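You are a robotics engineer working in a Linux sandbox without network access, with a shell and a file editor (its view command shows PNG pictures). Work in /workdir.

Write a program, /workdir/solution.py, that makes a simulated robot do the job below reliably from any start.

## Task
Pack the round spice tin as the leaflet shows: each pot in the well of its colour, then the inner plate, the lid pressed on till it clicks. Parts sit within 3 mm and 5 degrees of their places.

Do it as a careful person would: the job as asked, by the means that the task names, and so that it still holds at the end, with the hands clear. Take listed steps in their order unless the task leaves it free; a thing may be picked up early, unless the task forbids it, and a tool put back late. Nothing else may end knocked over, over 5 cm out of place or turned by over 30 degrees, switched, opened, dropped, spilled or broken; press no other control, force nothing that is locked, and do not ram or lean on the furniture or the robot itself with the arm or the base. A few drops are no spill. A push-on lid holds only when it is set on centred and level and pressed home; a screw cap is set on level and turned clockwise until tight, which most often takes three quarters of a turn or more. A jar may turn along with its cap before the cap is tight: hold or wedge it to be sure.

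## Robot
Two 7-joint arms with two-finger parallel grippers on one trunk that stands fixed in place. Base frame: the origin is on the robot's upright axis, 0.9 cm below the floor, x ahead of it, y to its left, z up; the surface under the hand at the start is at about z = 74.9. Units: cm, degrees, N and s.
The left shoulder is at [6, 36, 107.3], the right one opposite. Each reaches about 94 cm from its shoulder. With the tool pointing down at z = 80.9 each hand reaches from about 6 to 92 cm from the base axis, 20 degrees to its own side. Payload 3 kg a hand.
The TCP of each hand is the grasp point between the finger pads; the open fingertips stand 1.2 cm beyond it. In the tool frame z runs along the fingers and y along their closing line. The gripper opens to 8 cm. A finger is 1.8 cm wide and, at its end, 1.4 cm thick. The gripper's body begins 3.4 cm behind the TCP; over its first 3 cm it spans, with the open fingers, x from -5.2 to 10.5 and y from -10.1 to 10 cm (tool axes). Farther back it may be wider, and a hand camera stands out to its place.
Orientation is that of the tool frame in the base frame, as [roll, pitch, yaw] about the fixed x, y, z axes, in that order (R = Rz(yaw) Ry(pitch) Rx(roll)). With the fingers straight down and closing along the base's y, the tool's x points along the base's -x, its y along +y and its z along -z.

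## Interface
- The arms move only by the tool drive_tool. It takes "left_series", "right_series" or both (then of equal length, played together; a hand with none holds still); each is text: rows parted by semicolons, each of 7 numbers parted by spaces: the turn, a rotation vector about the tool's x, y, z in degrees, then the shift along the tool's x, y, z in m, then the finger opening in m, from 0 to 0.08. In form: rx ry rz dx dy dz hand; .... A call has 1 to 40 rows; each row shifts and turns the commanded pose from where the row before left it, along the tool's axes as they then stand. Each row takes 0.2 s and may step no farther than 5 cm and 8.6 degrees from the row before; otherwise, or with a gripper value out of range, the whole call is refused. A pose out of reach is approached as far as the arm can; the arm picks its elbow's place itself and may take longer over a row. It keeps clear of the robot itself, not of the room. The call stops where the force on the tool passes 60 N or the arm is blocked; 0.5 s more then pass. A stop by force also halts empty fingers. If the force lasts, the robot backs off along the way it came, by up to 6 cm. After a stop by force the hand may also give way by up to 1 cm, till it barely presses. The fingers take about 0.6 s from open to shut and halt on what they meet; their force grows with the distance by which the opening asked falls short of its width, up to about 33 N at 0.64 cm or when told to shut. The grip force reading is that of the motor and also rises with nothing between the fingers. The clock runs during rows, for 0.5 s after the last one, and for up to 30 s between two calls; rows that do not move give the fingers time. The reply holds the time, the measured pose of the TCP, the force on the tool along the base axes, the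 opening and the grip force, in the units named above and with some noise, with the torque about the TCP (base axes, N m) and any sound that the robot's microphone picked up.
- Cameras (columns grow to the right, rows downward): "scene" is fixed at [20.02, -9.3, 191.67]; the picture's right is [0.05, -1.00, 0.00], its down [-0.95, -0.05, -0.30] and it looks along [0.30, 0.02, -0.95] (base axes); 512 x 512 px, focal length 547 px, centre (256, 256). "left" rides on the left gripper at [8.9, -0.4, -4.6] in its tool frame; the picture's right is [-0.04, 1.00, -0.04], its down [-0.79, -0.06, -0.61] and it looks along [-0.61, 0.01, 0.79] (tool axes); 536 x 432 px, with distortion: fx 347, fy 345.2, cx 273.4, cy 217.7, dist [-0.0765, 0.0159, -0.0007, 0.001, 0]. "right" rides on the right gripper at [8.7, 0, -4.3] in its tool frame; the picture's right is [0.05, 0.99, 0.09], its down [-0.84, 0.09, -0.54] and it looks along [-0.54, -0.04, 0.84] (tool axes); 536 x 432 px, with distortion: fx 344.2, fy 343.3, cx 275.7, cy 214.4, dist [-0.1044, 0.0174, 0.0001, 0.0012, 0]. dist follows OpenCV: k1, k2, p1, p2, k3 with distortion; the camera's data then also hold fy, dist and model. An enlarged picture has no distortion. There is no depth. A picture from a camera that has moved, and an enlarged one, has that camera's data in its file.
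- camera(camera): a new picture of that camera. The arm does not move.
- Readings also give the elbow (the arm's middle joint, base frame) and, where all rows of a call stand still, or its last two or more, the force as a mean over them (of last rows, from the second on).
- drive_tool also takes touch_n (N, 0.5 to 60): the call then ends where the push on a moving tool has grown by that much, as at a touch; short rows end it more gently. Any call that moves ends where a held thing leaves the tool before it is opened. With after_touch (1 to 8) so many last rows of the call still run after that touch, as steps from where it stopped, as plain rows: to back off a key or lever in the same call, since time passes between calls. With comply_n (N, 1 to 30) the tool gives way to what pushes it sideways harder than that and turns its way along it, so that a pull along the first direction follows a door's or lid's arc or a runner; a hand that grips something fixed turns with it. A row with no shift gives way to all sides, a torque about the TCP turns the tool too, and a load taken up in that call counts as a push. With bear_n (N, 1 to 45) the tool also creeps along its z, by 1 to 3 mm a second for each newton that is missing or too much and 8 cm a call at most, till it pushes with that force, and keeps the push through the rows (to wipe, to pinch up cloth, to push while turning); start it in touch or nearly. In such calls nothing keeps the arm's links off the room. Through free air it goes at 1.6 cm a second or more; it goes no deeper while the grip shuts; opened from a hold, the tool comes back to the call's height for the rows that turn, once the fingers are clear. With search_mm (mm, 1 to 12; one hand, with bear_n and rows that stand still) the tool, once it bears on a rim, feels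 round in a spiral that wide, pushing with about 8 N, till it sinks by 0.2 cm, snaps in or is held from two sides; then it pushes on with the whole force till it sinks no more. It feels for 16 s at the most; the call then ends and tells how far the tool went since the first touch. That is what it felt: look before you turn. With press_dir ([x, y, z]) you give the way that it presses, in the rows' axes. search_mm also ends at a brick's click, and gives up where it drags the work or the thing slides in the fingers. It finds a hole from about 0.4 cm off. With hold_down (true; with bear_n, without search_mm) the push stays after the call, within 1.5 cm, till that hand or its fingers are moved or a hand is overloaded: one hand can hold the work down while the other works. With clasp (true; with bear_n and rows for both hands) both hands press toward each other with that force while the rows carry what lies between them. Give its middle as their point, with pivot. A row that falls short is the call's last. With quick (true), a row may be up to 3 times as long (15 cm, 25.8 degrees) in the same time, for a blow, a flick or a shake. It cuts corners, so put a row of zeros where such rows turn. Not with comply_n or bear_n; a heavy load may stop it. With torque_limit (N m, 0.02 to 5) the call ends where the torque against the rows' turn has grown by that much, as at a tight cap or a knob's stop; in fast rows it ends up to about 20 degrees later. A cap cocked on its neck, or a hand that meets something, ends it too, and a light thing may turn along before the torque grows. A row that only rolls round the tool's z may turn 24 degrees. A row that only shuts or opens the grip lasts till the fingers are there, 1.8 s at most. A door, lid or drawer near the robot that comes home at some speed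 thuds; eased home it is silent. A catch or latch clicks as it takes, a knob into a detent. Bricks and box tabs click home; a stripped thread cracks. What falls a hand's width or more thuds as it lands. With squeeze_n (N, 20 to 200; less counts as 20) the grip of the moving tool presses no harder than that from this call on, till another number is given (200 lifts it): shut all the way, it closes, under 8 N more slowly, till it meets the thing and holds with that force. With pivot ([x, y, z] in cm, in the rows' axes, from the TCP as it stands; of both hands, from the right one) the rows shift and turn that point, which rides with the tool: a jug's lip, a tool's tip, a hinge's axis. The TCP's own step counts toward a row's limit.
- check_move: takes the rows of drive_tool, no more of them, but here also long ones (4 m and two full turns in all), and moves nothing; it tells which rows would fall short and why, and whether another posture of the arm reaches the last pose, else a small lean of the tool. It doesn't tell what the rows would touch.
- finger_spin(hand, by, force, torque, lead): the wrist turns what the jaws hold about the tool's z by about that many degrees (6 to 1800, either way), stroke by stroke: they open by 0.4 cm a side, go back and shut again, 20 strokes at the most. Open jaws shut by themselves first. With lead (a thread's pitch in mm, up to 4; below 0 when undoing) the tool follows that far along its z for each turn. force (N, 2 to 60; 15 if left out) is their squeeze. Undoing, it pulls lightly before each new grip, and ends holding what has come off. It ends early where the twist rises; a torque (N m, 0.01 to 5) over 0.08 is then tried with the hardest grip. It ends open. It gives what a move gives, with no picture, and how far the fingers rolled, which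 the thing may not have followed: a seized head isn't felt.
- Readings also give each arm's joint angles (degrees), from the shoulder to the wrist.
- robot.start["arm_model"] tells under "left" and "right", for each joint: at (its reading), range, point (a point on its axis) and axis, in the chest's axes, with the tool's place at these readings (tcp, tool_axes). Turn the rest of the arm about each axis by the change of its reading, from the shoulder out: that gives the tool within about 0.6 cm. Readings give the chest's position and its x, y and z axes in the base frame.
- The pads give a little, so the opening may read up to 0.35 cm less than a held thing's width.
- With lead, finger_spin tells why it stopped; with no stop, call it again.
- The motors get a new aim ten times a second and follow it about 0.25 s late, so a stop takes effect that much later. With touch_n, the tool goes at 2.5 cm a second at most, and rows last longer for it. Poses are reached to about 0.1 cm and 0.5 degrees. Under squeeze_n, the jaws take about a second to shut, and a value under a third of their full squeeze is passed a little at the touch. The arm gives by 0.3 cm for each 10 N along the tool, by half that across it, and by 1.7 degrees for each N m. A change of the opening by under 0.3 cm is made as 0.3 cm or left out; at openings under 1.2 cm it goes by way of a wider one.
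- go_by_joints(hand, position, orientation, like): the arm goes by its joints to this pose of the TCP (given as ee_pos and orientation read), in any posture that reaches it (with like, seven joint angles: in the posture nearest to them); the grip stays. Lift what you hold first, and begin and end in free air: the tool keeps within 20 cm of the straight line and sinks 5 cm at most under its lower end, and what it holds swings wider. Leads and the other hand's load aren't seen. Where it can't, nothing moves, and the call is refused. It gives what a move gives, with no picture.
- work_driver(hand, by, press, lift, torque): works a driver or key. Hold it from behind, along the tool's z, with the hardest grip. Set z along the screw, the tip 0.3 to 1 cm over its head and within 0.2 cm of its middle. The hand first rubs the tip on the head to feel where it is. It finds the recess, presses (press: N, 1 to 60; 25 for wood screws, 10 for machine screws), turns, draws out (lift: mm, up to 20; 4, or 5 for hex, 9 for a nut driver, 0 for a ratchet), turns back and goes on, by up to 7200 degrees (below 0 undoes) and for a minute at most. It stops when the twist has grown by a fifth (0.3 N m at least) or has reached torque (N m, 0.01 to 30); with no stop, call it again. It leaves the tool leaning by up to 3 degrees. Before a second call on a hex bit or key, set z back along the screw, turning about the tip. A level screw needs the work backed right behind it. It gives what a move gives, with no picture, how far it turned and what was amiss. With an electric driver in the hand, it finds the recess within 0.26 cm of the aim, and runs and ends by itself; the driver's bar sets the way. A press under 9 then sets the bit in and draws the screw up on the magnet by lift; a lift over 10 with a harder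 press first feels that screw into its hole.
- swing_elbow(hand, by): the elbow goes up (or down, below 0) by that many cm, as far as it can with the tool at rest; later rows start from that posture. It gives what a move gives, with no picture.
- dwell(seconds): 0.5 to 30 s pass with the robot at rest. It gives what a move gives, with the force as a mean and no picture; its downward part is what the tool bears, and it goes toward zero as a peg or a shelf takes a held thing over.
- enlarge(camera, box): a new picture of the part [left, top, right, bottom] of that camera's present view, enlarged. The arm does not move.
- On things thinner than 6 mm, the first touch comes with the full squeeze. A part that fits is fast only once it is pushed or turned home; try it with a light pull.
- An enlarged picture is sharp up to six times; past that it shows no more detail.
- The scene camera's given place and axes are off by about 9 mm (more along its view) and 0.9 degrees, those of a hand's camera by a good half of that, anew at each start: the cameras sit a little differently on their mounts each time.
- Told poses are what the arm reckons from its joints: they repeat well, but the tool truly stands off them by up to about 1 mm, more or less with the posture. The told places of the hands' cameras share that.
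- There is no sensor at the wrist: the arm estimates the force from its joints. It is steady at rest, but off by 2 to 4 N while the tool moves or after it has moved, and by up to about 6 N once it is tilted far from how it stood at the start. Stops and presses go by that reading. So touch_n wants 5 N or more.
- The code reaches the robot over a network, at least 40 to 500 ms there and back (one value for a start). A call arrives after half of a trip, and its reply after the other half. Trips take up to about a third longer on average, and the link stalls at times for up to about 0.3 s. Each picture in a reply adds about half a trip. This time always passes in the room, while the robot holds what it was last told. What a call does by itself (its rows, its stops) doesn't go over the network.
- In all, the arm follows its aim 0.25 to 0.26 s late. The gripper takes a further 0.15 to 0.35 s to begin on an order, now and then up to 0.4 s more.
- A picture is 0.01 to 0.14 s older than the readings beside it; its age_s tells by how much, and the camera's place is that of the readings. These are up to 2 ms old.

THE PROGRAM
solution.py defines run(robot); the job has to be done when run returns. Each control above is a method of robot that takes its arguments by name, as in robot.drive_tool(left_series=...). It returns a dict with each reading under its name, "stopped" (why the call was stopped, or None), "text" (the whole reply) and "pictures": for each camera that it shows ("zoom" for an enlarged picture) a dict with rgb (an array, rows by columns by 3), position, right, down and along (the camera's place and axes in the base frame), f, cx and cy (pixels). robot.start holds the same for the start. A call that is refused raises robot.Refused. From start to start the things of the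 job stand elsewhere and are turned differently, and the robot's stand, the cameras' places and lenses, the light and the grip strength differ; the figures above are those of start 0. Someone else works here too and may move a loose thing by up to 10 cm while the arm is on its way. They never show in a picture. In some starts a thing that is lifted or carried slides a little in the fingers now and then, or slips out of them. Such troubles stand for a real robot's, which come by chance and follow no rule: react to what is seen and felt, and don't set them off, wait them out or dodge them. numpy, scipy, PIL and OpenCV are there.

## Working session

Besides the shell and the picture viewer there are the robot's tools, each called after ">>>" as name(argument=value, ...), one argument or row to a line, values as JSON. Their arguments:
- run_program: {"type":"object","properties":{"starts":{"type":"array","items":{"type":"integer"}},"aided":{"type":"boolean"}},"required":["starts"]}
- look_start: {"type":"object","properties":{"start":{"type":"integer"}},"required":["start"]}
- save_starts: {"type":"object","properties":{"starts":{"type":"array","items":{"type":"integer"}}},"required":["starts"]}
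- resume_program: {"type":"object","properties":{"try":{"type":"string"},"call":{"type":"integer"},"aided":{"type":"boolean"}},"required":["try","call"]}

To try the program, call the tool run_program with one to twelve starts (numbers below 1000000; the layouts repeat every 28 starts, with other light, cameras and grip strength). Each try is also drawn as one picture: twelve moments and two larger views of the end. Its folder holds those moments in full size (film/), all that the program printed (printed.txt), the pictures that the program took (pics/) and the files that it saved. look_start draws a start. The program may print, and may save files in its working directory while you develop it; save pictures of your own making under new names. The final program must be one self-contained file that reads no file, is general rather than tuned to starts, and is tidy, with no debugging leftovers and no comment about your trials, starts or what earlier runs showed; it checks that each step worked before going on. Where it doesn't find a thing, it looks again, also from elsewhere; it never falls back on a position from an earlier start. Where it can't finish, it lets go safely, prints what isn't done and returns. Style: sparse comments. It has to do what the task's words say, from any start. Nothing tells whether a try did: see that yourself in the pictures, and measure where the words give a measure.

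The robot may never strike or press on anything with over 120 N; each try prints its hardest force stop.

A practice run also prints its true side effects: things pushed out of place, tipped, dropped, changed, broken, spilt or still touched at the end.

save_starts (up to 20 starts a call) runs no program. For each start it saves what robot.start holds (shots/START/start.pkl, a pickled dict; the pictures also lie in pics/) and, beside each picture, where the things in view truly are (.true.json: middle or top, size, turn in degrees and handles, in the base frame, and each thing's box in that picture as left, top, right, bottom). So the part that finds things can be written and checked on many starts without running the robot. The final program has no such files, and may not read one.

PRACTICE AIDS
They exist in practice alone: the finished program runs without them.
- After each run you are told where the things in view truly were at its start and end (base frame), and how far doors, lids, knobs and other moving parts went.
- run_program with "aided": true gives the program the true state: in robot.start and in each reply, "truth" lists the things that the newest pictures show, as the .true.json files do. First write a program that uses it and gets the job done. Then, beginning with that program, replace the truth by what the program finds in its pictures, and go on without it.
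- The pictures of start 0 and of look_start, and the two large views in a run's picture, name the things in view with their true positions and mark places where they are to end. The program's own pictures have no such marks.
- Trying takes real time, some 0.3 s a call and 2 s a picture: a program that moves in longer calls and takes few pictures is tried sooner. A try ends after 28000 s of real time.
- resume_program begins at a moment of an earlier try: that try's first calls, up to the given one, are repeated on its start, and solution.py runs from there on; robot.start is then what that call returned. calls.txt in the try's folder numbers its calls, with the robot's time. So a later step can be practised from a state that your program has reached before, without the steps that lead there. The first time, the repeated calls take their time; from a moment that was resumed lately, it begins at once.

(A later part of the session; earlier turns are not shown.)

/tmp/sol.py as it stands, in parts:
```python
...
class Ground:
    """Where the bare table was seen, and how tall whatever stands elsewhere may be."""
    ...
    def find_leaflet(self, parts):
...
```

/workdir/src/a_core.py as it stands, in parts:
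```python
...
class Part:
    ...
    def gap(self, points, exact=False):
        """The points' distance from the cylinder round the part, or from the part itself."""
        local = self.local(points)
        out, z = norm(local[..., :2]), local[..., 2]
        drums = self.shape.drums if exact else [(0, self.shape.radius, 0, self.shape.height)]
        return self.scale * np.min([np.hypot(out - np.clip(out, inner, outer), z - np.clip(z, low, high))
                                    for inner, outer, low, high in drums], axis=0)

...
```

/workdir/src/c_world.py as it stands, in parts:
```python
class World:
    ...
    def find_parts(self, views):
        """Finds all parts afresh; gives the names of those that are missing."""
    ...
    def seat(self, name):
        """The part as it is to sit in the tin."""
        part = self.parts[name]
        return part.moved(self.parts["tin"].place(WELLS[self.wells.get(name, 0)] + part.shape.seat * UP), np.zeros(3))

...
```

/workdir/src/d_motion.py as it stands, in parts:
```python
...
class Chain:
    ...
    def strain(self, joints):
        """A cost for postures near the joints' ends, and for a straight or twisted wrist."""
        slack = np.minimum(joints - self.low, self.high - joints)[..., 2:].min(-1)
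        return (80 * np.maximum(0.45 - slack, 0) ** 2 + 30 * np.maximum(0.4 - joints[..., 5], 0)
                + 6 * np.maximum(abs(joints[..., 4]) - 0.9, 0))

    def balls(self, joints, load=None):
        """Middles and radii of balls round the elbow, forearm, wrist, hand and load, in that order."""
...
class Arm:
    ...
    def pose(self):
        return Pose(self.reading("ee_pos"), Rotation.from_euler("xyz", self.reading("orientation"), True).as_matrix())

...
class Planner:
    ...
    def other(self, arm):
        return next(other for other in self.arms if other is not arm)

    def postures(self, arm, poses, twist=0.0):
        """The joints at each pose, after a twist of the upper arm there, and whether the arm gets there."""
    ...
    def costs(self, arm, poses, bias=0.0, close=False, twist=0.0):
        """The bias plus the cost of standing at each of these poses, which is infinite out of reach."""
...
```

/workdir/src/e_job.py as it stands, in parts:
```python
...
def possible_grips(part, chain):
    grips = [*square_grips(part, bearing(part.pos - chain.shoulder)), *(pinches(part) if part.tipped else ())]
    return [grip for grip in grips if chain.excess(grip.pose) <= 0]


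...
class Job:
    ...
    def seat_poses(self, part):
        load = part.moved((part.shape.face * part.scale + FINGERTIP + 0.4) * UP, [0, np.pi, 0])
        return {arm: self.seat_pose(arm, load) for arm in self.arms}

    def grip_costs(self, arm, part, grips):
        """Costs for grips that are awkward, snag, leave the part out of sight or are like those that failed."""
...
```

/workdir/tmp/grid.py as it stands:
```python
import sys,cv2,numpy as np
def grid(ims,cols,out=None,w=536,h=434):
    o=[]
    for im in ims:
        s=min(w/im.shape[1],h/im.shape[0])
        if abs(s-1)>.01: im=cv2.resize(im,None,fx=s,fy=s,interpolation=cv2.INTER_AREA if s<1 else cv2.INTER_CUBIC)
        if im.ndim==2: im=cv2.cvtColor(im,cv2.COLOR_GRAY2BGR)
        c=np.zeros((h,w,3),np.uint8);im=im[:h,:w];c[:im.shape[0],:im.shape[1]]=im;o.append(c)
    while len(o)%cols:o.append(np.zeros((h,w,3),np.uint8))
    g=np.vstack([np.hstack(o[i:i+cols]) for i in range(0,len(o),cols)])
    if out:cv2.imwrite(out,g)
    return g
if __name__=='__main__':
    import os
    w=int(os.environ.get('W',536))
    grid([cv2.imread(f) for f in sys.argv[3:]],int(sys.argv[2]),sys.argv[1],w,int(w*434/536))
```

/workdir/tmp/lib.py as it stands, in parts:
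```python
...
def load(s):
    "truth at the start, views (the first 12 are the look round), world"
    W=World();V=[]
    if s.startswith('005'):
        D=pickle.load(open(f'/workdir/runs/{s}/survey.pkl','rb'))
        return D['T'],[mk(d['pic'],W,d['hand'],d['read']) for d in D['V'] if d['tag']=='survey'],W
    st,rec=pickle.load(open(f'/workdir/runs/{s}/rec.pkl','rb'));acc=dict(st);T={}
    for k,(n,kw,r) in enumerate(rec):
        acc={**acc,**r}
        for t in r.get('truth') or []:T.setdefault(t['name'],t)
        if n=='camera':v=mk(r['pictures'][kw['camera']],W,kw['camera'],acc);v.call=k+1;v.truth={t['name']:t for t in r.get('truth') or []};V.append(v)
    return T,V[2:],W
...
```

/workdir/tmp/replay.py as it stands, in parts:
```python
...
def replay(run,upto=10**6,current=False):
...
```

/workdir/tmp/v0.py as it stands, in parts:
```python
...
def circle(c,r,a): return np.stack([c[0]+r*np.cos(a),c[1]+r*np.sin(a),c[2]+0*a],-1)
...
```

```bash
cd /workdir/tmp; cat > a3.py <<'E'
from replay import *
import sys
run,upto=sys.argv[1],int(sys.argv[2])
g=replay(run,upto);job=g['job'];W=job.world
for a in job.arms:a.robot=None;a.readings.pop('pictures',0)
W.sightings=[]
import lib
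def conv(o,seen={}):
    if id(o) in seen:return seen[id(o)]
    n=type(o).__name__
    if isinstance(o,tuple) and hasattr(lib,n):return getattr(lib,n)(*[conv(x) for x in o])
    if isinstance(o,dict):return {conv(k):conv(v) for k,v in o.items()}
    if isinstance(o,list):return [conv(x) for x in o]
    if type(o).__module__=='sol':
        r=seen[id(o)]=object.__new__(getattr(lib,n));r.__dict__.update(conv(o.__dict__));return r
    return o
pickle.dump(conv(job),open(f'job_{run}_{upto}.pkl','wb'))
E
cat lib.py; python3 a3.py 017_start49 176 2>&1 | tail -3
cat > a4.py <<'E'
from lib import *
import pickle
job=pickle.load(open('job_017_start49_176.pkl','rb'));W=job.world
part=W.parts['brown']
print(part.pos,W.seat('brown').pos,W.parts['tin'].pos)
sp=job.seat_poses(part)
for a in job.arms:
    print(a.name,sp[a][0],np.degrees(a.joints),a.pose.pos)
    grips=possible_grips(part,a.chain)
    up=[g for g in grips if g.upright]
    c=job.grip_costs(a,part,up);print(np.round(c,1))
    print(np.round(job.planner.costs(a,[g.pose for g in up],0.,True),1))
E
python3 a4.py; ls ../runs/017_start49/
```

```text
import sys,glob,pickle,time,os
os.environ['OMP_NUM_THREADS']='1';os.environ['OPENBLAS_NUM_THREADS']='1'
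sys.path[:0]=['/workdir/tmp']
from grid import grid
LOG=[]
def DEBUG(*a):LOG.append(a)
def ERR(p):return None
def HEARD(r):return None
for f in sorted(glob.glob('/workdir/src/*.py')):exec(compile(open(f).read(),f,'exec'))
np.set_printoptions(precision=2,suppress=True,linewidth=170)
NAMES={'red':'chilli pot','pink':'rock salt pot','yellow':'turmeric pot','green':'fennel pot','brown':'ajwain pot','white':'salt pot','black':'mustard pot','tin':'round spice tin','lid':'spice tin lid','plate':'brass inner plate'}
def mk(pic,W,h,r):
    v=View(pic,W.cameras[h],(np.array(r[h+'_ee_pos']),Rotation.from_euler('xyz',r[h+'_orientation'],degrees=True).as_matrix(),r[h+'_opening']));v.hand=h;return v
def load(s):
    "truth at the start, views (the first 12 are the look round), world"
    W=World();V=[]
    if s.startswith('005'):
        D=pickle.load(open(f'/workdir/runs/{s}/survey.pkl','rb'))
        return D['T'],[mk(d['pic'],W,d['hand'],d['read']) for d in D['V'] if d['tag']=='survey'],W
    st,rec=pickle.load(open(f'/workdir/runs/{s}/rec.pkl','rb'));acc=dict(st);T={}
    for k,(n,kw,r) in enumerate(rec):
        acc={**acc,**r}
        for t in r.get('truth') or []:T.setdefault(t['name'],t)
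        if n=='camera':v=mk(r['pictures'][kw['camera']],W,kw['camera'],acc);v.call=k+1;v.truth={t['name']:t for t in r.get('truth') or []};V.append(v)
    return T,V[2:],W
RUNS=[a for a in sys.argv[1:] if 'start' in a]
[ 38.98 -28.03  73.79] [50.39 13.92 74.37] [55.22 10.21 73.79]
left 0.29365409551280064 [  55.    57.7    3.8   70.7   22.8   62.9 -123.2] [ 38.96 -28.    79.07]
[ 0.   4.   0.   4.   0.   4.   0.   4.   0.   4.   0.   4.   0.   4.   0.   4.   0.   4.   0.   4.   0.   4.   0.   4.   0.   4.   0.   4.   0.   4.   3.5  7.5 17.4
 21.4 23.3 27.3 17.4 21.4  3.5  7.5  0.   4.   0.   4.   0.   4.   0.   4. ]
[ 81.5  71.2  79.5  69.5  77.3  67.8  75.8  66.8  74.6  65.9  73.5  65.   71.6  63.6  70.1  61.1  71.3  61.5   inf   inf 140.1 127.4 128.4 116.2 124.8 113.3 123.2 112.2
 120.3 109.5 117.3 107.1 114.4 104.  110.7 100.2 104.6  94.2  99.   88.5  94.3  83.6  90.   79.3  86.3  75.6  83.4  72.9]
right 648.9800617112556 [ 15.8 -28.8  -9.2 116.1  -4.4  92.5   7.5] [ 45.03 -34.02 128.01]
[ 0.5  4.5  0.5  4.5  0.5  4.5  0.5  4.5  0.5  4.5  0.5  4.5  0.5  4.5  0.5  4.5  0.5  4.5  0.5  4.5  5.4  9.4 18.8 22.8 23.7 27.7 16.9 20.9  2.6  6.6  0.5  4.5  0.5
  4.5  0.5  4.5  0.5  4.5  0.5  4.5  0.5  4.5  0.5  4.5  0.5  4.5  0.5  4.5]
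[3231.8 3222.4 3219.8 3184.6 3102.9 3057.4 3002.  2959.4 2987.  2944.1 3171.9 3135.3 3350.  3306.  3380.4 3336.3 3346.6 3290.3 3394.3 3331.6 3508.2 3451.6 3592.2 3546.8
    inf    inf    inf    inf    inf    inf    inf    inf    inf    inf 3075.8 3061.  3052.5 3037.  2909.9 2900.4 2795.2 2774.2 2869.8 2841.9 3035.3 3000.3 3179.3 3155.4]
calls.txt
film
film.png
log.txt
pics
printed.txt
rec.pkl
solution.py
```

```bash
cd /workdir/tmp; python3 a3.py 017_start49 170 2>&1 | tail -3; python3 a3.py 017_start49 115 2>&1 | tail -3; sed -i 's/job_017_start49_176.pkl/'"'+sys.argv[1]+'"'/' a4.py; python3 a4.py job_017_start49_170.pkl;  python3 a4.py job_017_start49_115.pkl
```

```text
[ 39.01 -28.07  73.79] [50.39 13.92 74.37] [55.22 10.21 73.79]
left 0.30500892438532656 [  52.7   55.5    4.    64.5   19.9   72.6 -124.6] [ 41.98 -27.58  85.54]
[ 0.1  4.1  0.1  4.1  0.1  4.1  0.1  4.1  0.1  4.1  0.1  4.1  0.1  4.1  0.1  4.1  0.1  4.1  0.1  4.1  0.1  4.1  0.1  4.1  0.1  4.1  0.1  4.1  0.1  4.1  3.6  7.6 17.4
 21.4 23.3 27.3 17.4 21.4  3.6  7.6  0.1  4.1  0.1  4.1  0.1  4.1  0.1  4.1]
[ 82.3  71.9  80.7  70.4  78.8  68.8  76.8  67.4  75.3  66.3  74.1  65.4  73.2  64.7  71.2  63.4  71.6  62.8   inf   inf 138.3 125.5 126.6 114.3 123.6 111.8 123.1 112.
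 120.4 109.6 117.6 107.2 114.8 104.5 111.7 101.2 106.7  96.3 100.9  90.5  96.1  85.5  91.8  81.2  88.1  77.4  84.8  74.2]
right 0.33883685857538903 [ 15.8 -28.8  -9.2 116.1  -4.4  92.5   7.5] [ 45.03 -34.02 128.01]
[ 0.5  4.5  0.5  4.5  0.5  4.5  0.5  4.5  0.5  4.5  0.5  4.5  0.5  4.5  0.5  4.5  0.5  4.5  0.5  4.5  5.4  9.4 18.8 22.8 23.7 27.7 16.9 20.9  2.7  6.7  0.5  4.5  0.5
  4.5  0.5  4.5  0.5  4.5  0.5  4.5  0.5  4.5  0.5  4.5  0.5  4.5  0.5  4.5]
[93.9 93.2 92.1 92.7 89.1 90.4 85.2 87.2 79.1 83.  73.  77.2 65.3 71.4 55.3 63.5 46.6 54.1 39.5 45.9 34.6 39.2 31.4 34.5  inf  inf  inf  inf  inf  inf  inf  inf  inf
  inf 62.1 64.  69.5 70.6 76.2 76.5 82.1 81.9 87.4 86.6 91.2 90.4 92.9 92.1]
[35.04 -2.05 73.79] [50.39 13.92 74.37] [55.22 10.21 73.79]
left 0.4198509580680222 [  43.6   31.8   -2.1  108.    22.6   76.3 -159.4] [39.48 -2.66 84.69]
[ 0.1  4.1  0.1  4.1  0.1  4.1  0.1  4.1  0.1  4.1  0.1  4.1  0.1  4.1  0.1  4.1  0.1  4.1  0.1  4.1  0.1  4.1  0.1  4.1  0.1  4.1  0.1  4.1  7.4 11.4 11.9 15.9  7.4
 11.4  0.1  4.1  0.1  4.1  0.1  4.1  0.1  4.1  0.1  4.1  0.1  4.1  0.1  4.1]
[605.  597.6 615.  607.6 592.3 584.8 596.8 589.2 607.  599.1 651.1 642.8 659.4 650.4 636.7 628.2 571.4 559.8   inf   inf   inf   inf 494.3 492.8 519.4 516.8 491.3 488.1
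 458.3 454.8 455.1 452.3 455.6 454.1 470.7 470.1 516.5 516.5 507.9 508.7 475.6 477.1 493.  492.3 504.5 501.9 547.1 542.6]
right 0.33897069883036995 [ 15.8 -28.8  -9.3 116.1  -4.5  92.5   7.5] [ 45.03 -34.02 128.01]
[ 0.6  4.6  0.6  4.6  0.6  4.6  0.6  4.6  0.6  4.6  0.6  4.6  0.6  4.6  6.2 10.2 12.2 16.2  9.4 13.4  0.6  4.6  0.6  4.6  0.6  4.6  0.6  4.6  0.6  4.6  0.6  4.6  0.6
  4.6  0.6  4.6  0.6  4.6  0.6  4.6  0.6  4.6  0.6  4.6  0.6  4.6  0.6  4.6]
[562.9 562.2 488.6 487.8 473.8 472.9 478.6 477.5 468.7 467.5 493.7 492.3 474.1 472.6 433.3 431.6 430.2 428.4 438.1 436.  459.3 457.2 517.8 515.7 538.1 535.8   inf   inf
   inf   inf   inf   inf   inf   inf   inf   inf 537.9 537.2 519.6 519.2 509.7 509.3 523.  522.6 552.9 552.4 576.6 576. ]
```

View /workdir/runs/017_start49/film.png

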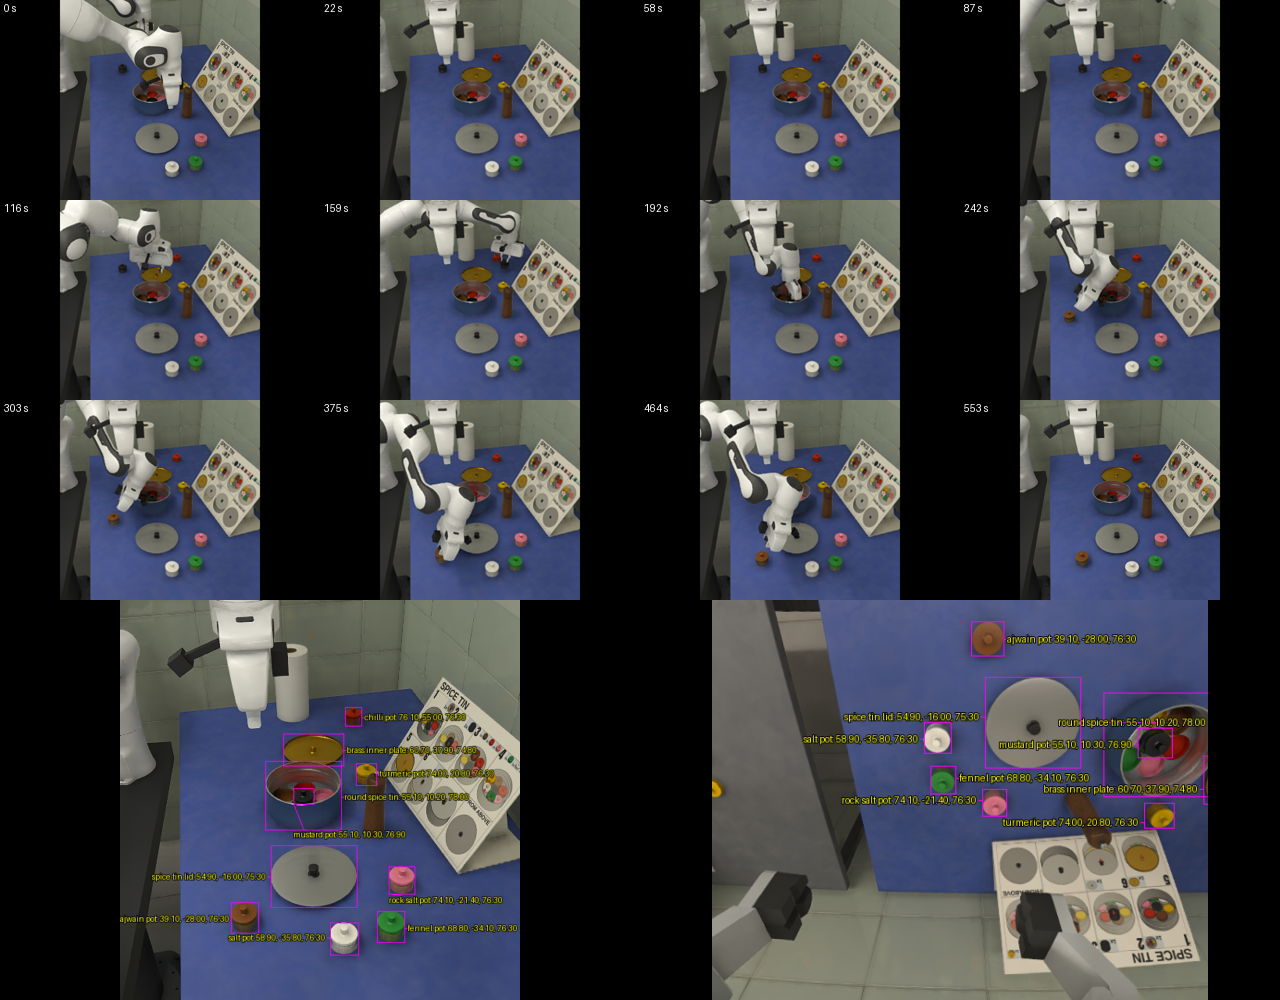

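```bash
cd /workdir; cat src/b_map.py
```

```text
class Leaflet:
    """A leaning card. pose: x, y of the middle of its foot, heading, width, slope."""

    ASPECT, DEPTH = 0.72, 0.46
    ICONS = [(x, 0.871) for x in (0.086, 0.149, 0.211, 0.324, 0.387, 0.45)]

    def __init__(self, pose, table):
        self.pose, self.table = np.array(pose, float), table
        x, y, angle, self.width, self.slope = pose
        self.foot, self.back = np.array([x, y, table]), heading(angle)
        self.across = np.cross(self.back, UP)
        self.rising = np.cos(self.slope) * self.back + np.sin(self.slope) * UP
        self.facing = np.cross(self.across, self.rising)

    def place(self, spots):
        return self.foot + self.width * np.asarray(spots) @ [self.across, self.ASPECT * self.rising]

    def hides(self, eye, points):
        ray = points - eye
        hit = eye + ray * ((self.foot - eye) @ self.facing / np.minimum(ray @ self.facing, -1e-6))[..., None]
        across, up = ((hit - self.foot) @ axis for axis in (self.across, self.rising))
        return (abs(across) < self.width / 2 + 1) & (up > -1) & (up < self.ASPECT * self.width + 1)

    def heights(self, points):
        across, back = ((points - self.foot) @ axis for axis in (self.across, self.back))
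        under = (abs(across) < self.width / 2 + 0.5) & (back < self.DEPTH * self.width)
        return under * np.clip(back * np.tan(self.slope), 0, self.ASPECT * self.width * np.sin(self.slope))

    def fitted(self, views, others, reaches):
        run = np.linspace(0.03, 0.97, 30)
        level = [(x - 0.5, y) for y in (0, 1) for x in run]
        spots = np.array(level + [(x, y) for x in (-0.5, 0.5) for y in run])
        best = self
        for reach in reaches:
            points, traces = best.place(spots), []
            tangents = np.repeat([best.across, best.rising], len(level), axis=0)
            for view in views:
                normals = view.normals(points, tangents)
                pixels, found = view.edges(points, normals, reach)
                found &= view.shows(points, others)
                traces.append((view, spots[found], pixels[found], normals[found]))

            def misfit(pose):
                trial = Leaflet(pose, self.table)
                return np.concatenate([((view.project(trial.place(at)) - pixels) * normals).sum(1)
                                       for view, at, pixels, normals in traces]
                                      + [(pose - self.pose) * [1, 1, 20, 1, 40]])

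            best = Leaflet(least_squares(misfit, best.pose, loss="cauchy", f_scale=reach / 4,
                                         x_scale="jac", max_nfev=20).x, self.table)
        return best

    def order(self, view, wells):
        """The pots' order: the middle one, then round the ring as the icons show."""
        patch = lattice(span(0.005, 0.0025), span(0.007, 0.0035)).reshape(-1, 2)
        icons = np.median(view.colours(self.place(np.array(self.ICONS)[:, None] + patch)), axis=1)
        middle, *ring = sorted(wells, key=wells.get)
        gaps = colour_gaps(icons * np.mean([COLOURS[name] for name in ring]) / icons.mean())
        rounds = [(ring[k:] + ring[:k])[::way] for k in range(6) for way in (1, -1)]
        costs = [np.mean([gap[list(COLOURS).index(name)] for gap, name in zip(gaps, names)]) for names in rounds]
        DEBUG(np.sort(costs)[:2])
        return [middle] + rounds[int(np.argmin(costs))], min(costs) < 0.3


def surface_masks(view):
    """Pixels that look like the table's paint, and those that look like its worn patches."""
    rgb = cv2.GaussianBlur(view.rgb, (0, 0), 1.2) * view.camera.gain.astype(np.float32)
    tones = tone(rgb)
    red, blue, light = tones.transpose(2, 0, 1)
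    bluish = (blue - red > 0.15) & (blue > -0.05)
    usual = np.median(tones[bluish], axis=0) if bluish.any() else np.zeros(3)
    paint = bluish & (np.hypot(red - usual[0], blue - usual[1]) < 0.22) & (abs(light - usual[2]) < 0.55)
    worn = (abs(red - 0.09) < 0.12) & (abs(blue + 0.36) < 0.2) & (light > usual[2] + 0.1)
    between = np.ones((9, 9), np.uint8)
    worn |= (cv2.dilate(paint.astype(np.uint8), between) & cv2.dilate(worn.astype(np.uint8), between)
             & ~paint & (light > usual[2] - 0.2)).astype(bool)
    return [(mask * view.clear).astype(np.uint8) for mask in (paint, worn)]


class Ground:
    """Where the bare table was seen, and how tall whatever stands elsewhere may be."""

    TALLEST = 28

    def __init__(self, views, table):
        self.views, self.table, self.chart = views, table, Chart(0.5)
        self.masks = [surface_masks(view) for view in views]
        pixels = [view.project(self.chart.level(table)) for view in views]
        paint, worn = (sum(sample(masks[k], at) > 250 for masks, at in zip(self.masks, pixels)) for k in (0, 1))
        self.worn = ndimage.binary_dilation((worn >= 2) & (worn > 2 * paint), iterations=3)
        self.bare = (paint >= 1) | (self.worn & (worn >= 1))
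        labels, _ = ndimage.label(ndimage.binary_opening(self.bare & (paint + worn >= 2), iterations=2))
        sizes = np.bincount(labels.ravel(), weights=paint.ravel() > 0)
        cells = np.argwhere((labels > 0) & (sizes[labels] > 800))[:, ::-1].astype(np.int32)
        self.top = cv2.fillConvexPoly(np.zeros(labels.shape, np.uint8), cv2.convexHull(cells), 1) > 0

    def find_leaflet(self, parts):
        cells = self.chart.level(self.table)
        covered = np.where(self.bare, -1.0, 1.0)
        for part in parts:
            covered[norm((cells - part.pos)[..., :2]) < part.radius + 1] = 0
        offsets = lattice(span(30, self.chart.step), span(30, self.chart.step), [0.0])[:, :, 0]
        best = 0.0, None
        for angle, width in itertools.product(np.radians(span(30, 2)), np.arange(37, 47, 1.5)):
            back, across = offsets @ heading(angle), abs(offsets @ heading(angle + np.pi / 2)) - width / 2
            inner = (back > 0) & (back < 10) & (across < 0) & ((back < 3) | (across > -3))
            outer = (back > -3) & (back < 10) & (across < 3) & ((back < 0) | (across > 0))
            score = cv2.filter2D(covered, -1, (inner / inner.sum() - outer / outer.sum()) / 2)
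            if score.max() > best[0]:
                cell = np.unravel_index(score.argmax(), score.shape)
                best = score.max(), Leaflet([*self.chart.xy[cell], angle, width, np.radians(62)], self.table)
        DEBUG(best[0], best[1].pose)
        return best[1].fitted(self.views, parts, (10, 6, 3, 2)) if best[0] > 0.55 else None

    def votes(self, voxels, known):
        """For each voxel, how many views show it, show the table through it, and show something foreign."""
        seen, free, foreign = np.zeros((3,) + voxels.shape[:-1], int)
        for view, (paint, worn) in zip(self.views, self.masks):
            pixels = view.project(voxels)
            shown = (sample(view.clear, pixels) > 250) & (voxels[..., 2] < view.eye[2] - 5)
            points, pixels = voxels[shown], pixels[shown]
            ray = unit(points - view.eye)
            behind = view.eye + ray * ((self.table - view.eye[2]) / ray[:, 2:])
            on_worn, on_top = (self.chart.read(layer.astype(np.uint8), behind) > 0 for layer in (self.worn, self.top))
            inner = sample(cv2.erode(paint | worn, np.ones((3, 3))), pixels) > 250
            table = inner & ((sample(paint, pixels) > 250) | on_worn)
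            expected = np.any([thing.hides(view.eye, behind) for thing in known], axis=0)
            seen[shown] += 1
            free[shown] += table
            foreign[shown] += ~table & ((view.colours(points).max(-1) < 60) | (on_top & ~expected))
        return seen, free, foreign

    def heights(self, chart, parts, leaflet):
        """The tops of all that isn't a part of the job."""
        levels = np.arange(2.0, self.TALLEST + 1, 2.0)
        seen, free, foreign = self.votes(np.array([chart.level(self.table + z) for z in levels]), [*parts, leaflet])
        # Steel mirrors the table, so a thing may show only from some height on.
        solid = (foreign >= 3) & (foreign >= 0.75 * seen)
        cells = chart.level(self.table)
        below = self.chart.read((~self.bare).astype(np.uint8), cells) > 0
        for k in range(len(levels)):
            below = solid[k] = (solid[k] | below) & (free[k] == 0)
        tops = (solid * (levels[:, None, None] + 1)).max(0)
        for part in parts:
            tops[norm((cells - part.pos)[..., :2]) < part.radius + 1.5] = 0
        across, back = ((cells - leaflet.foot) @ axis for axis in (leaflet.across, leaflet.back))
        tops[(abs(across) < leaflet.width / 2 + 2) & (back > -2) & (back < leaflet.DEPTH * leaflet.width)] = 0
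        return ndimage.grey_opening(tops * (tops > 4), (2, 2))


class Room:
    """Distances to the things that are not to be touched."""

    def __init__(self, ground, parts, leaflet):
        self.chart, self.table = Chart(1.0), ground.table
        self.cells = self.chart.level(self.table)
        on_table = ground.chart.read(ground.top.astype(np.uint8), self.cells) > 0
        self.clutter = ground.heights(self.chart, parts, leaflet) * ndimage.binary_dilation(on_table, iterations=6)
        self.clutter *= ndimage.binary_dilation((self.clutter > 0) & ndimage.binary_erosion(on_table, iterations=2),
                                                iterations=8)
        tops = np.maximum(self.clutter, leaflet.heights(self.cells))
        self.space = ndimage.distance_transform_edt(on_table & (tops == 0))
        # There may be a wall anywhere beside or behind the table.
        in_front = (np.cumsum(on_table, axis=0) == 0) & (abs(self.cells[..., 1]) < 58)
        tops[(ndimage.distance_transform_edt(~on_table) > 3) & ~in_front] = 90
        self.gaps = ndimage.distance_transform_edt(tops[..., None] <= np.arange(45))

    def gap(self, points):
        cells = points - at_height(self.chart.low, self.table)
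        return ndimage.map_coordinates(self.gaps, np.moveaxis(cells, -1, 0), order=1, mode="nearest")

    def patches(self, mask, least):
        """The cells of each connected patch of the mask, largest first."""
        labels, count = ndimage.label(mask)
        patches = [self.cells[labels == k + 1] for k in range(count)]
        return sorted((patch for patch in patches if len(patch) >= least), key=len, reverse=True)
```

```bash
cd /workdir; cat src/b_find.py
```

```text
class Chart:
    """A level grid over the table; rows run along x, columns along y."""

    def __init__(self, step, low=(15.0, -90.0), high=(120.0, 90.0)):
        self.step, self.low = step, np.array(low, float)
        self.xy = lattice(np.arange(low[0], high[0], step), np.arange(low[1], high[1], step))

    def level(self, z):
        return np.dstack([self.xy, np.full(self.xy.shape[:2], z)])

    def read(self, layer, points):
        return sample(layer, ((points[..., :2] - self.low) / self.step)[..., ::-1])

    def peaks(self, layer, floor, gap, count):
        size = 2 * int(gap / self.step) + 1
        rows, cols = np.nonzero((layer == ndimage.maximum_filter(layer, size)) & (layer > floor))
        best = np.argsort(-layer[rows, cols])[:count]
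        return list(zip(rows[best], cols[best]))

    def circles(self, view, z, radii):
        """For each radius, how well a level circle at height z round each cell lies on edges."""
        pixels = view.project(self.level(z))
        blur = self.step / view.pixel_size(at_height(view.eye, z)) / 2.5
        seen = cv2.erode(sample(view.clear, pixels), np.ones((3, 3))) > 250
        field = edge_field(sample(cv2.GaussianBlur(view.rgb, (0, 0), blur), pixels), 0.7) * seen[..., None]
        scores = []
        for radius in np.asarray(radii) / self.step:
            offsets = lattice(*[span(radius + 2, 1)] * 2)
            angle = 2 * np.arctan2(offsets[..., 0], offsets[..., 1])
            ring = np.maximum(0, 1 - abs(norm(offsets) - radius))
            ring /= ring.sum()
            total = cv2.filter2D(field[..., 0], -1, ring * np.cos(angle), borderType=cv2.BORDER_CONSTANT)
            total += cv2.filter2D(field[..., 1], -1, ring * np.sin(angle), borderType=cv2.BORDER_CONSTANT)
            scores.append(total)
        return np.array(scores), seen


def tone(rgb):
    """Two colour ratios and the brightness, as logarithms."""
    log = np.log(np.asarray(rgb, np.float32) + 12)
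    return np.stack([log[..., 0] - log[..., 1], log[..., 2] - log[..., 1], log.max(-1)], -1)


def shade(rgb):
    """A colour's hue and saturation, with its brightness counting for little."""
    rgb = np.asarray(rgb, np.float32) + 4
    top = rgb.max(-1, keepdims=True)
    return np.concatenate([rgb / top, 0.3 * np.log(top)], -1)


def colour_gaps(rgb):
    """How far a colour lies from each of COLOURS."""
    return norm(shade(rgb)[..., None, :] - shade(list(COLOURS.values())))


def colour_name(rgb):
    return list(COLOURS)[colour_gaps(rgb).argmin()]


def face_colour(view, middle, radius, others=()):
    points = middle + radius * np.concatenate([share * around(16) for share in (0.55, 0.7, 0.85)])
    seen = view.shows(points, others)
    return np.median(view.colours(points[seen]), axis=0) if seen.mean() > 0.3 else None


def name_disc(view, middle, radius):
    """Tells the tin, the plate and the lid apart by what lies inside a large circle."""
    points = middle + radius * np.concatenate([share * around(40) for share in np.arange(0.25, 0.9, 0.1)])
    seen = view.shows(points)
    if seen.mean() < 0.5:
        return None
    red, blue, light = tone(view.colours(points[seen])).T
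    if np.mean((blue < -0.55) & (red > 0) & (red < 0.75)) > 0.85:
        return "plate"
    if np.mean(np.hypot(red - np.median(red), blue - np.median(blue)) < 0.1) > 0.85:
        knob = middle + lattice(span(2, 0.25), span(2, 0.25), [1.0]).reshape(-1, 3)
        dark = np.mean(tone(view.colours(knob))[:, 2] < np.median(light) - 0.5)
        return "lid" if dark > 0.1 and np.hypot(np.median(red), np.median(blue)) < 0.3 else None
    hues = [red > 0.8, (red < -0.4) & (blue < -0.3), (blue < -0.8) & (red < 0.6), (red > 0.3) & (blue > 0.1)]
    return "tin" if sum(hue.mean() > 0.015 for hue in hues) >= 2 else None


def find_discs(view, table):
    """The tin, plate and lid as they appear in one view."""
    chart, radii, found = Chart(0.4), np.arange(8.2, 11.5, 0.25), {}
    for z, shapes in ((TIN.top, {"tin": TIN}), (LID.top, {"plate": PLATE, "lid": LID})):
        scores, _ = chart.circles(view, table + z, radii)
        for cell in chart.peaks(scores.max(0), 0.42, 6, 5):
            radius = radii[scores[:, cell[0], cell[1]].argmax()]
            name = name_disc(view, at_height(chart.xy[cell], table + z), radius)
            if name in shapes and name not in found:
                found[name] = Part(name, shapes[name], at_height(chart.xy[cell], table),
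                                   radius / shapes[name].radius)
    return list(found.values())


def judge_pot(views, pot, others):
    """The score of the pot's outline and its colour in each view that shows enough of it."""
    scores, colours = [], []
    others = [p for p in others if p.name != pot.name]
    for view in views:
        if not view.shows(pot.place(POT.top * UP)):
            continue
        local, tangents, share = pot.outline(view, others)
        colour = face_colour(view, pot.place(POT.top * UP), pot.radius, others)
        if share > 0.55 and colour is not None:
            points = pot.place(local)
            scores.append(view.agreement(points, view.normals(points, tangents)).mean())
            colours.append(colour)
    return np.array(scores), np.array(colours)


def find_pots(views, table, scale, others, chart):
    """The best upright pot of each colour that stands on the table within the chart."""
    total, count = 0, 0
    for view in views:
        scores, seen = chart.circles(view, table + 3.3 * scale, [POT.radius * scale])
        total, count = total + scores[0] * seen, count + seen
    best = {}
    for cell in chart.peaks(total / np.maximum(count, 1), 0.25, 2, 40):
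        pot = Part("pot", POT, at_height(chart.xy[cell], table), scale)
        if any(norm((pot.pos - p.pos)[:2]) < p.radius + pot.radius - 1 for p in others):
            continue
        showing = [view for view in views if view.shows(pot.place(POT.top * UP))]
        pot, share = refine(showing, pot, [1, 1, 0, 0, 0, 0], others, reaches=(4, 1.5))
        scores, colours = judge_pot(showing, pot, others)
        if len(scores) < min(2, len(views)):
            continue
        good = scores >= np.median(scores)
        gaps = np.quantile(colour_gaps(colours[good]), 0.3, axis=0)
        pot.name = list(COLOURS)[gaps.argmin()]
        merit = scores[good].mean() + share - 1.5 * gaps.min()
        DEBUG(pot, scores[good].mean(), share, gaps.min(), merit, np.median(colours[good], axis=0))
        if merit > best.get(pot.name, (0.95,))[0]:
            best[pot.name] = merit, pot
    return {name: pot for name, (_, pot) in best.items()}


def adjust(sightings, table, scale, tolerance, rounds=8):
    """Fits the cameras' mounts, the table's height, the scale and the parts' places together.

    A sighting is (view, part, local points, pixels, normals); the parts stand on the table.
    """
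    cameras = list({id(s[0].camera): s[0].camera for s in sightings}.values())
    parts = list({id(s[1]): s[1] for s in sightings}.values())
    spread = np.array([0.5] * 3 + [0.008] * 3)
    split = 2 + 6 * len(cameras)

    def misfit(values, view, part, local, pixels, normals):
        points = [values[8], values[9], values[0]] + values[1] * local @ turn(values[10] * UP).T
        gaps = ((view.project(points, values[2:8] * spread) - pixels) * normals).sum(1)
        return gaps * view.pixel_size(part.pos) / tolerance

    x = np.concatenate([[table, scale]] + [c.mount / spread for c in cameras]
                       + [[*p.pos[:2], p.spin[2]] for p in parts])
    pull, damping = np.zeros(len(x)), np.full(len(x), 0.01)
    pull[2:split], damping[split + 2::3] = 1, 1e5
    for _ in range(rounds):
        normal, slope = np.diag(pull + damping), pull * x
        for sighting in sightings:
            used = np.r_[0, 1, 2 + 6 * cameras.index(sighting[0].camera) + np.arange(6),
                         split + 3 * parts.index(sighting[1]) + np.arange(3)]
            gaps = misfit(x[used], *sighting)
            rates = np.array([misfit(x[used] + nudge, *sighting) - gaps for nudge in 1e-4 * np.eye(11)]) / 1e-4
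            weighted = rates / (1 + gaps ** 2)
            normal[np.ix_(used, used)] += weighted @ rates.T
            slope[used] += weighted @ gaps
        x -= np.linalg.solve(normal, slope)
    for camera, mount in zip(cameras, x[2:split].reshape(-1, 6)):
        camera.mount = mount * spread
    for part, (px, py, yaw) in zip(parts, x[split:].reshape(-1, 3)):
        part.pos, part.spin, part.scale = np.array([px, py, x[0]]), yaw * UP, x[1]
    return x[0], x[1]


def turn_of_wells(views, tin, others=()):
    """The tin, turned by up to 30 degrees so that its wells lie on those in the pictures."""
    def score(trial):
        total = 0.0
        for view in views:
            local, tangents, _ = trial.outline(view, others)
            points = trial.place(local)
            total += view.agreement(points, view.normals(points, tangents @ turn(trial.spin).T), 1.6).sum()
        return total

    return max((tin.moved(tin.pos, tin.spin + a * UP) for a in np.radians(span(30, 2))), key=score)


def name_wells(views, tin, others=()):
    """The well's number for each colour."""
    found = []
    for middle in WELLS:
        colours = [face_colour(view, tin.place(middle + WELL_TOP * UP), 2.6 * tin.scale, [tin, *others])
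                   for view in views]
        colours = [c for c in colours if c is not None]
        if not colours:
            raise Trouble("a well can't be seen")
        found.append(np.mean(colours, axis=0))
    costs = colour_gaps(np.array(found) * np.mean(list(COLOURS.values())) / np.mean(found))
    numbers, colours = linear_sum_assignment(costs)
    DEBUG(costs[numbers, colours])
    if costs[numbers, colours].max() > 0.45:
        raise Trouble("the wells' colours are unclear")
    return {list(COLOURS)[c]: int(n) for n, c in zip(numbers, colours)}
```

```bash
cd /workdir/tmp; cat > a5.py <<'E'
from lib import *
job=pickle.load(open('job_017_start49_115.pkl','rb'));W=job.world;R=W.room
top=(R.gaps==0).sum(-1)
im=cv2.applyColorMap((top*5.5).clip(0,255).astype(np.uint8),cv2.COLORMAP_JET)
im[R.space>0]=(200,200,200)
for p in W.things:
    cv2.circle(im,(int(p.pos[1]+90),int(p.pos[0]-15)),int(p.radius),(0,0,0),1)
im=cv2.resize(im[::-1,::-1],None,fx=6,fy=6,interpolation=0);cv2.imwrite('g.png',im)
a=job.arms[0];part=W.parts['brown']
up=[g for g in possible_grips(part,a.chain) if g.upright]
J,ok=job.planner.postures(a,[up[30].pose]);print(np.degrees(J),a.chain.strain(J))
m,r=a.chain.balls(J);print(np.c_[m[0],r,R.gap(m[0])])
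o=job.planner.other(a);print(np.c_[o.chain.balls(job.planner.resting[o][None])[0][0]])
E
python3 a5.py
```

```text
[[  62.65   22.17   -8.33  140.1    10.06   18.21 -142.3 ]] [2.47]
[[ 12.34  16.67 133.25   8.5   16.03]
 [ 19.69  21.83 133.74   8.5   16.  ]
 [ 21.16  11.99 132.8    7.    16.  ]
 [ 23.14   9.98 124.25   6.    16.  ]
 [ 22.76   6.1  116.65   5.    14.89]
 [ 22.61   1.99 108.1    4.5    6.34]
 [ 23.87  -0.72  99.56   5.     0.  ]
 [ 28.85   4.2   99.56   5.5    1.25]
 [ 35.04  -2.05  99.85   5.5    9.9 ]
 [ 35.04  -2.05  90.85   5.     9.9 ]
 [ 35.84   3.9   91.85   3.5    7.92]
 [ 34.24  -8.    91.85   3.5    7.24]
 [ 35.97   4.89  85.45   3.3    7.98]
 [ 35.5    1.42  85.45   3.3    8.33]
 [ 35.04  -2.05  85.45   3.3    9.9 ]
 [ 34.57  -5.52  85.45   3.3    7.98]
 [ 34.11  -8.99  85.45   3.3    7.11]
 [ 43.73  -1.2   85.05   2.8   16.91]
 [ 43.2   -5.16  85.05   2.8   16.45]
 [ 35.44   0.92  79.45   1.8    8.49]
 [ 34.64  -5.02  79.45   1.8    8.2 ]
 [ 32.06  -1.65  84.45   2.2    7.06]]
[[ -1.48 -41.4  138.96]
 [ -2.07 -32.42 139.08]
 [  1.32 -36.81 147.4 ]
 [ 10.29 -36.23 147.73]
 [ 18.08 -32.73 148.03]
 [ 26.86 -29.15 148.37]
 [ 35.77 -27.58 148.71]
 [ 36.22 -34.56 148.71]
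 [ 45.   -34.   149.  ]
 [ 45.   -34.   140.  ]
 [ 45.   -40.   141.  ]
 [ 45.   -28.   141.  ]
 [ 45.   -41.   134.6 ]
 [ 45.   -37.5  134.6 ]
 [ 45.   -34.   134.6 ]
 [ 45.   -30.5  134.6 ]
 [ 45.   -27.   134.6 ]
 [ 36.5  -36.   134.2 ]
 [ 36.5  -32.   134.2 ]
 [ 45.   -37.   128.6 ]
 [ 45.   -31.   128.6 ]
 [ 48.   -34.   133.6 ]]
```

View /workdir/tmp/g.png

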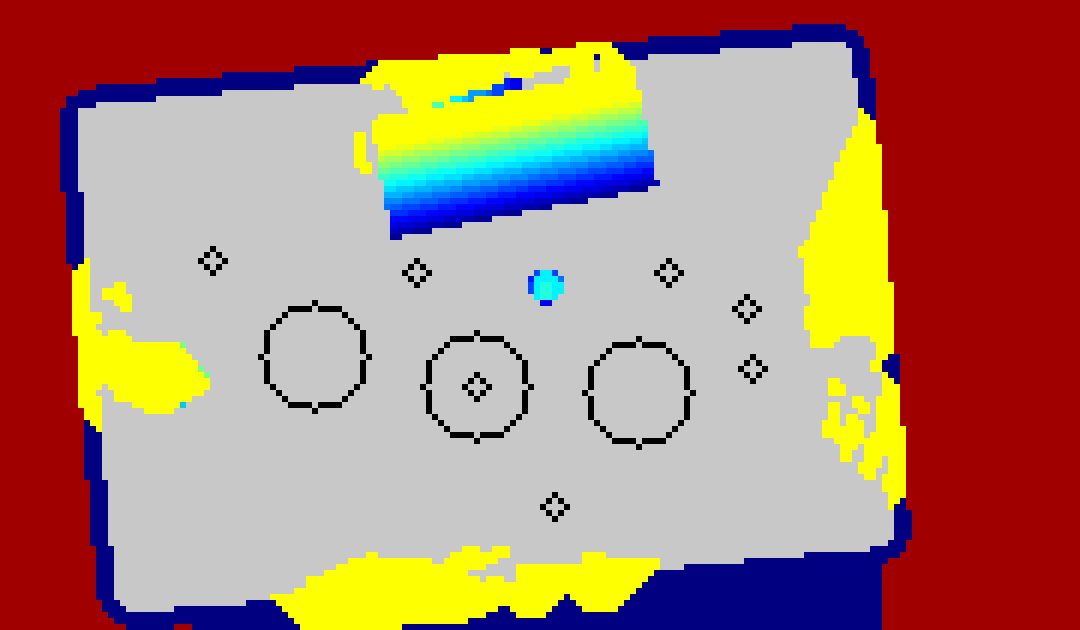

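```bash
cd /workdir/tmp; cat maps.py | head -40; cat > a6.py <<'E'
from lib import *
T,V,W=load('017_start49')
W.find_parts(V[:12])
G=Ground(V[:12],W.table)
im=np.dstack([G.bare*255,G.top*120,G.worn*255]).astype(np.uint8)
a=cv2.resize(im[::-1,::-1],None,fx=3,fy=3,interpolation=0)
ims=[]
for v,(p,w) in zip(V[:12],G.masks):
    i=v.rgb.clip(0,255).astype(np.uint8)[...,::-1].copy()
    i[(p>0)&(cv2.erode(p,np.ones((5,5)))==0)]=(0,255,0);i[(w>0)&(cv2.erode(w,np.ones((5,5)))==0)]=(0,0,255)
    ims.append(cv2.resize(i,(270,218)))
b=np.vstack([np.hstack(ims[k:k+4]) for k in (0,4,8)])
cv2.imwrite('g.png',np.vstack([a,b]))
E
python3 a6.py
```

```text
from replay import *
import cv2,numpy as np
def show(W,T,label):
    im=cv2.resize(cv2.applyColorMap(((W.room.gaps==0).sum(-1)*5.5).astype(np.uint8),cv2.COLORMAP_TURBO),None,fx=5,fy=5,interpolation=0)
    px=lambda p:(int((p[1]+90.5)*5),int((p[0]-14.5)*5))
    for t in T.values():
        if t['name']!='leaflet':cv2.circle(im,px(t['centre']),int(t['size'][0]*2.5),(255,255,255),2)
    im=im[::-1,::-1].copy();cv2.putText(im,label,(10,25),0,.8,(255,255,255),2)
    for t in T.values():
        if t['size'][2]>9.5 and t['name']!='leaflet':
            m=np.linalg.norm(W.room.cells[...,:2]-t['centre'][:2],axis=-1)<t['size'][0]/2
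            print(label,t['name'],t['size'],'map max %d median %d'%(W.room.clutter[m].max(),np.median(W.room.clutter[m])))
    return im
if __name__=='__main__':
    ims=[]
    for s in sys.argv[1:]:
        n=int([l for l in open(f'/workdir/runs/{s}/log.txt') if ' order ' in l][0].split()[0])
        g=replay(s,n);T={}
        for _,k,r in g['rec'][:n]:
            for t in r.get('truth') or []:T.setdefault(t['name'],t)
        ims.append(show(g['job'].world,T,s))
    grid(ims,3,'g.png',600,350)
```

View /workdir/tmp/g.png

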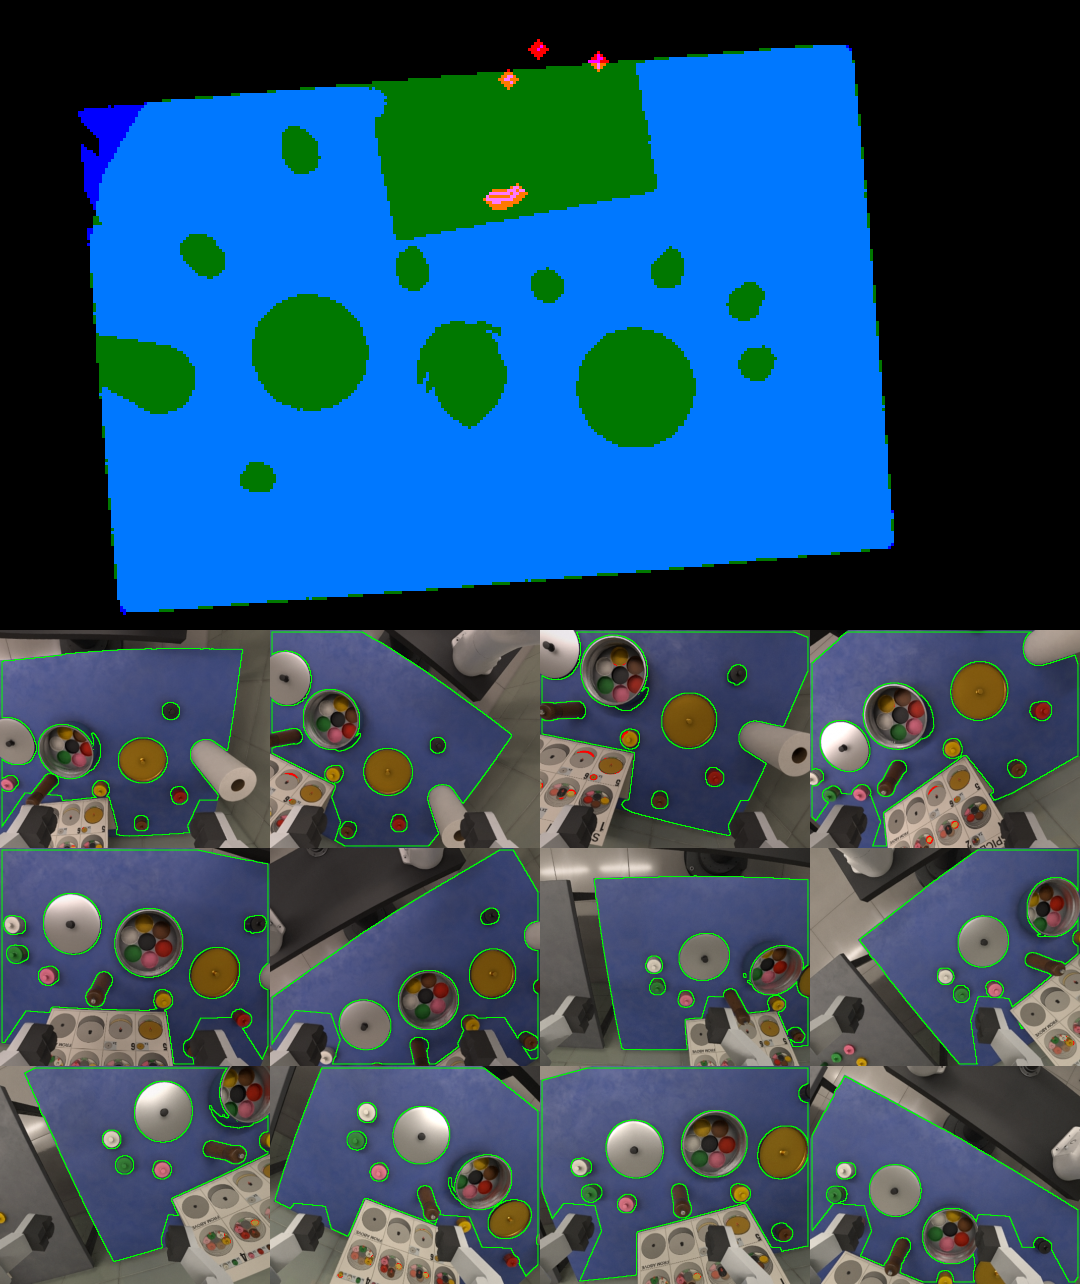

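```bash
cd /workdir/tmp; ls ../runs/*/rec.pkl | sed 's/.*runs.//; s/.rec.pkl//' | tr '\n' ' '; df -h /workdir | tail -1; cat > v1.py <<'E'
# dump the votes of the final map of a run
from replay import *
import numpy as np
for s in sys.argv[1:]:
    if os.path.exists(f'votes_{s}.pkl'):continue
    n=int([l for l in open(f'/workdir/runs/{s}/log.txt') if l.split()[1:2]==['tin']][0].split()[0])
    import lib
    T,V,W=lib.load(s)
    V=[v for v in V if v.call<=n]
    W.find_parts(V[:12])
    k=int([l for l in open(f'/workdir/runs/{s}/log.txt') if l.split()[1:2]==['tin']][0].split()[2])
    V=V[:len(V)-k]
    G=lib.Ground(V[:12],W.table);L=G.find_leaflet(W.things)
    for v in V:v.truth=None
    W.sightings=[]
    pickle.dump((T,V,W,L),open(f'votes_{s}.pkl','wb'));print(s,len(V),[t for t in T if t not in lib.NAMES.values() and t!='leaflet'],flush=True)
E
(python3 v1.py 017_start4{2,3,4,5,6} > v1a.txt 2>&1 & python3 v1.py 017_start4{7,8,9} 017_start5{0,1} > v1b.txt 2>&1; wait); cat v1a.txt v1b.txt | cut -c1-200; ls -la votes_* | head -3
```

```text
008_start0 009_start0 010_start1 010_start10 010_start11 010_start12 010_start2 010_start3 010_start4 010_start5 010_start6 010_start7 010_start8 010_start9 011_start0 012_start1 012_start10 012_start12 012_start2 012_start6 012_start9 013_start11 013_start13 013_start14 013_start15 013_start16 013_start17 013_start18 013_start19 013_start2 013_start4 014_start20 014_start21 014_start22 014_start23 014_start24 014_start25 014_start26 014_start27 015_start20 015_start21 015_start22 015_start23 015_start24 015_start25 015_start28 015_start30 015_start32 015_start33 017_start42 017_start43 017_start44 017_start45 017_start46 017_start47 017_start48 017_start49 017_start50 017_start51 /dev/vda        252G  9.4G   72G  12% /
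Traceback (most recent call last):
  File "/workdir/tmp/v1.py", line 11, in <module>
    k=int([l for l in open(f'/workdir/runs/{s}/log.txt') if l.split()[1:2]==['tin']][0].split()[2])
ValueError: invalid literal for int() with base 10: '0.87'
Traceback (most recent call last):
  File "/workdir/tmp/v1.py", line 11, in <module>
    k=int([l for l in open(f'/workdir/runs/{s}/log.txt') if l.split()[1:2]==['tin']][0].split()[2])
ValueError: invalid literal for int() with base 10: '0.90'ls: cannot access 'votes_*': No such file or directory
```

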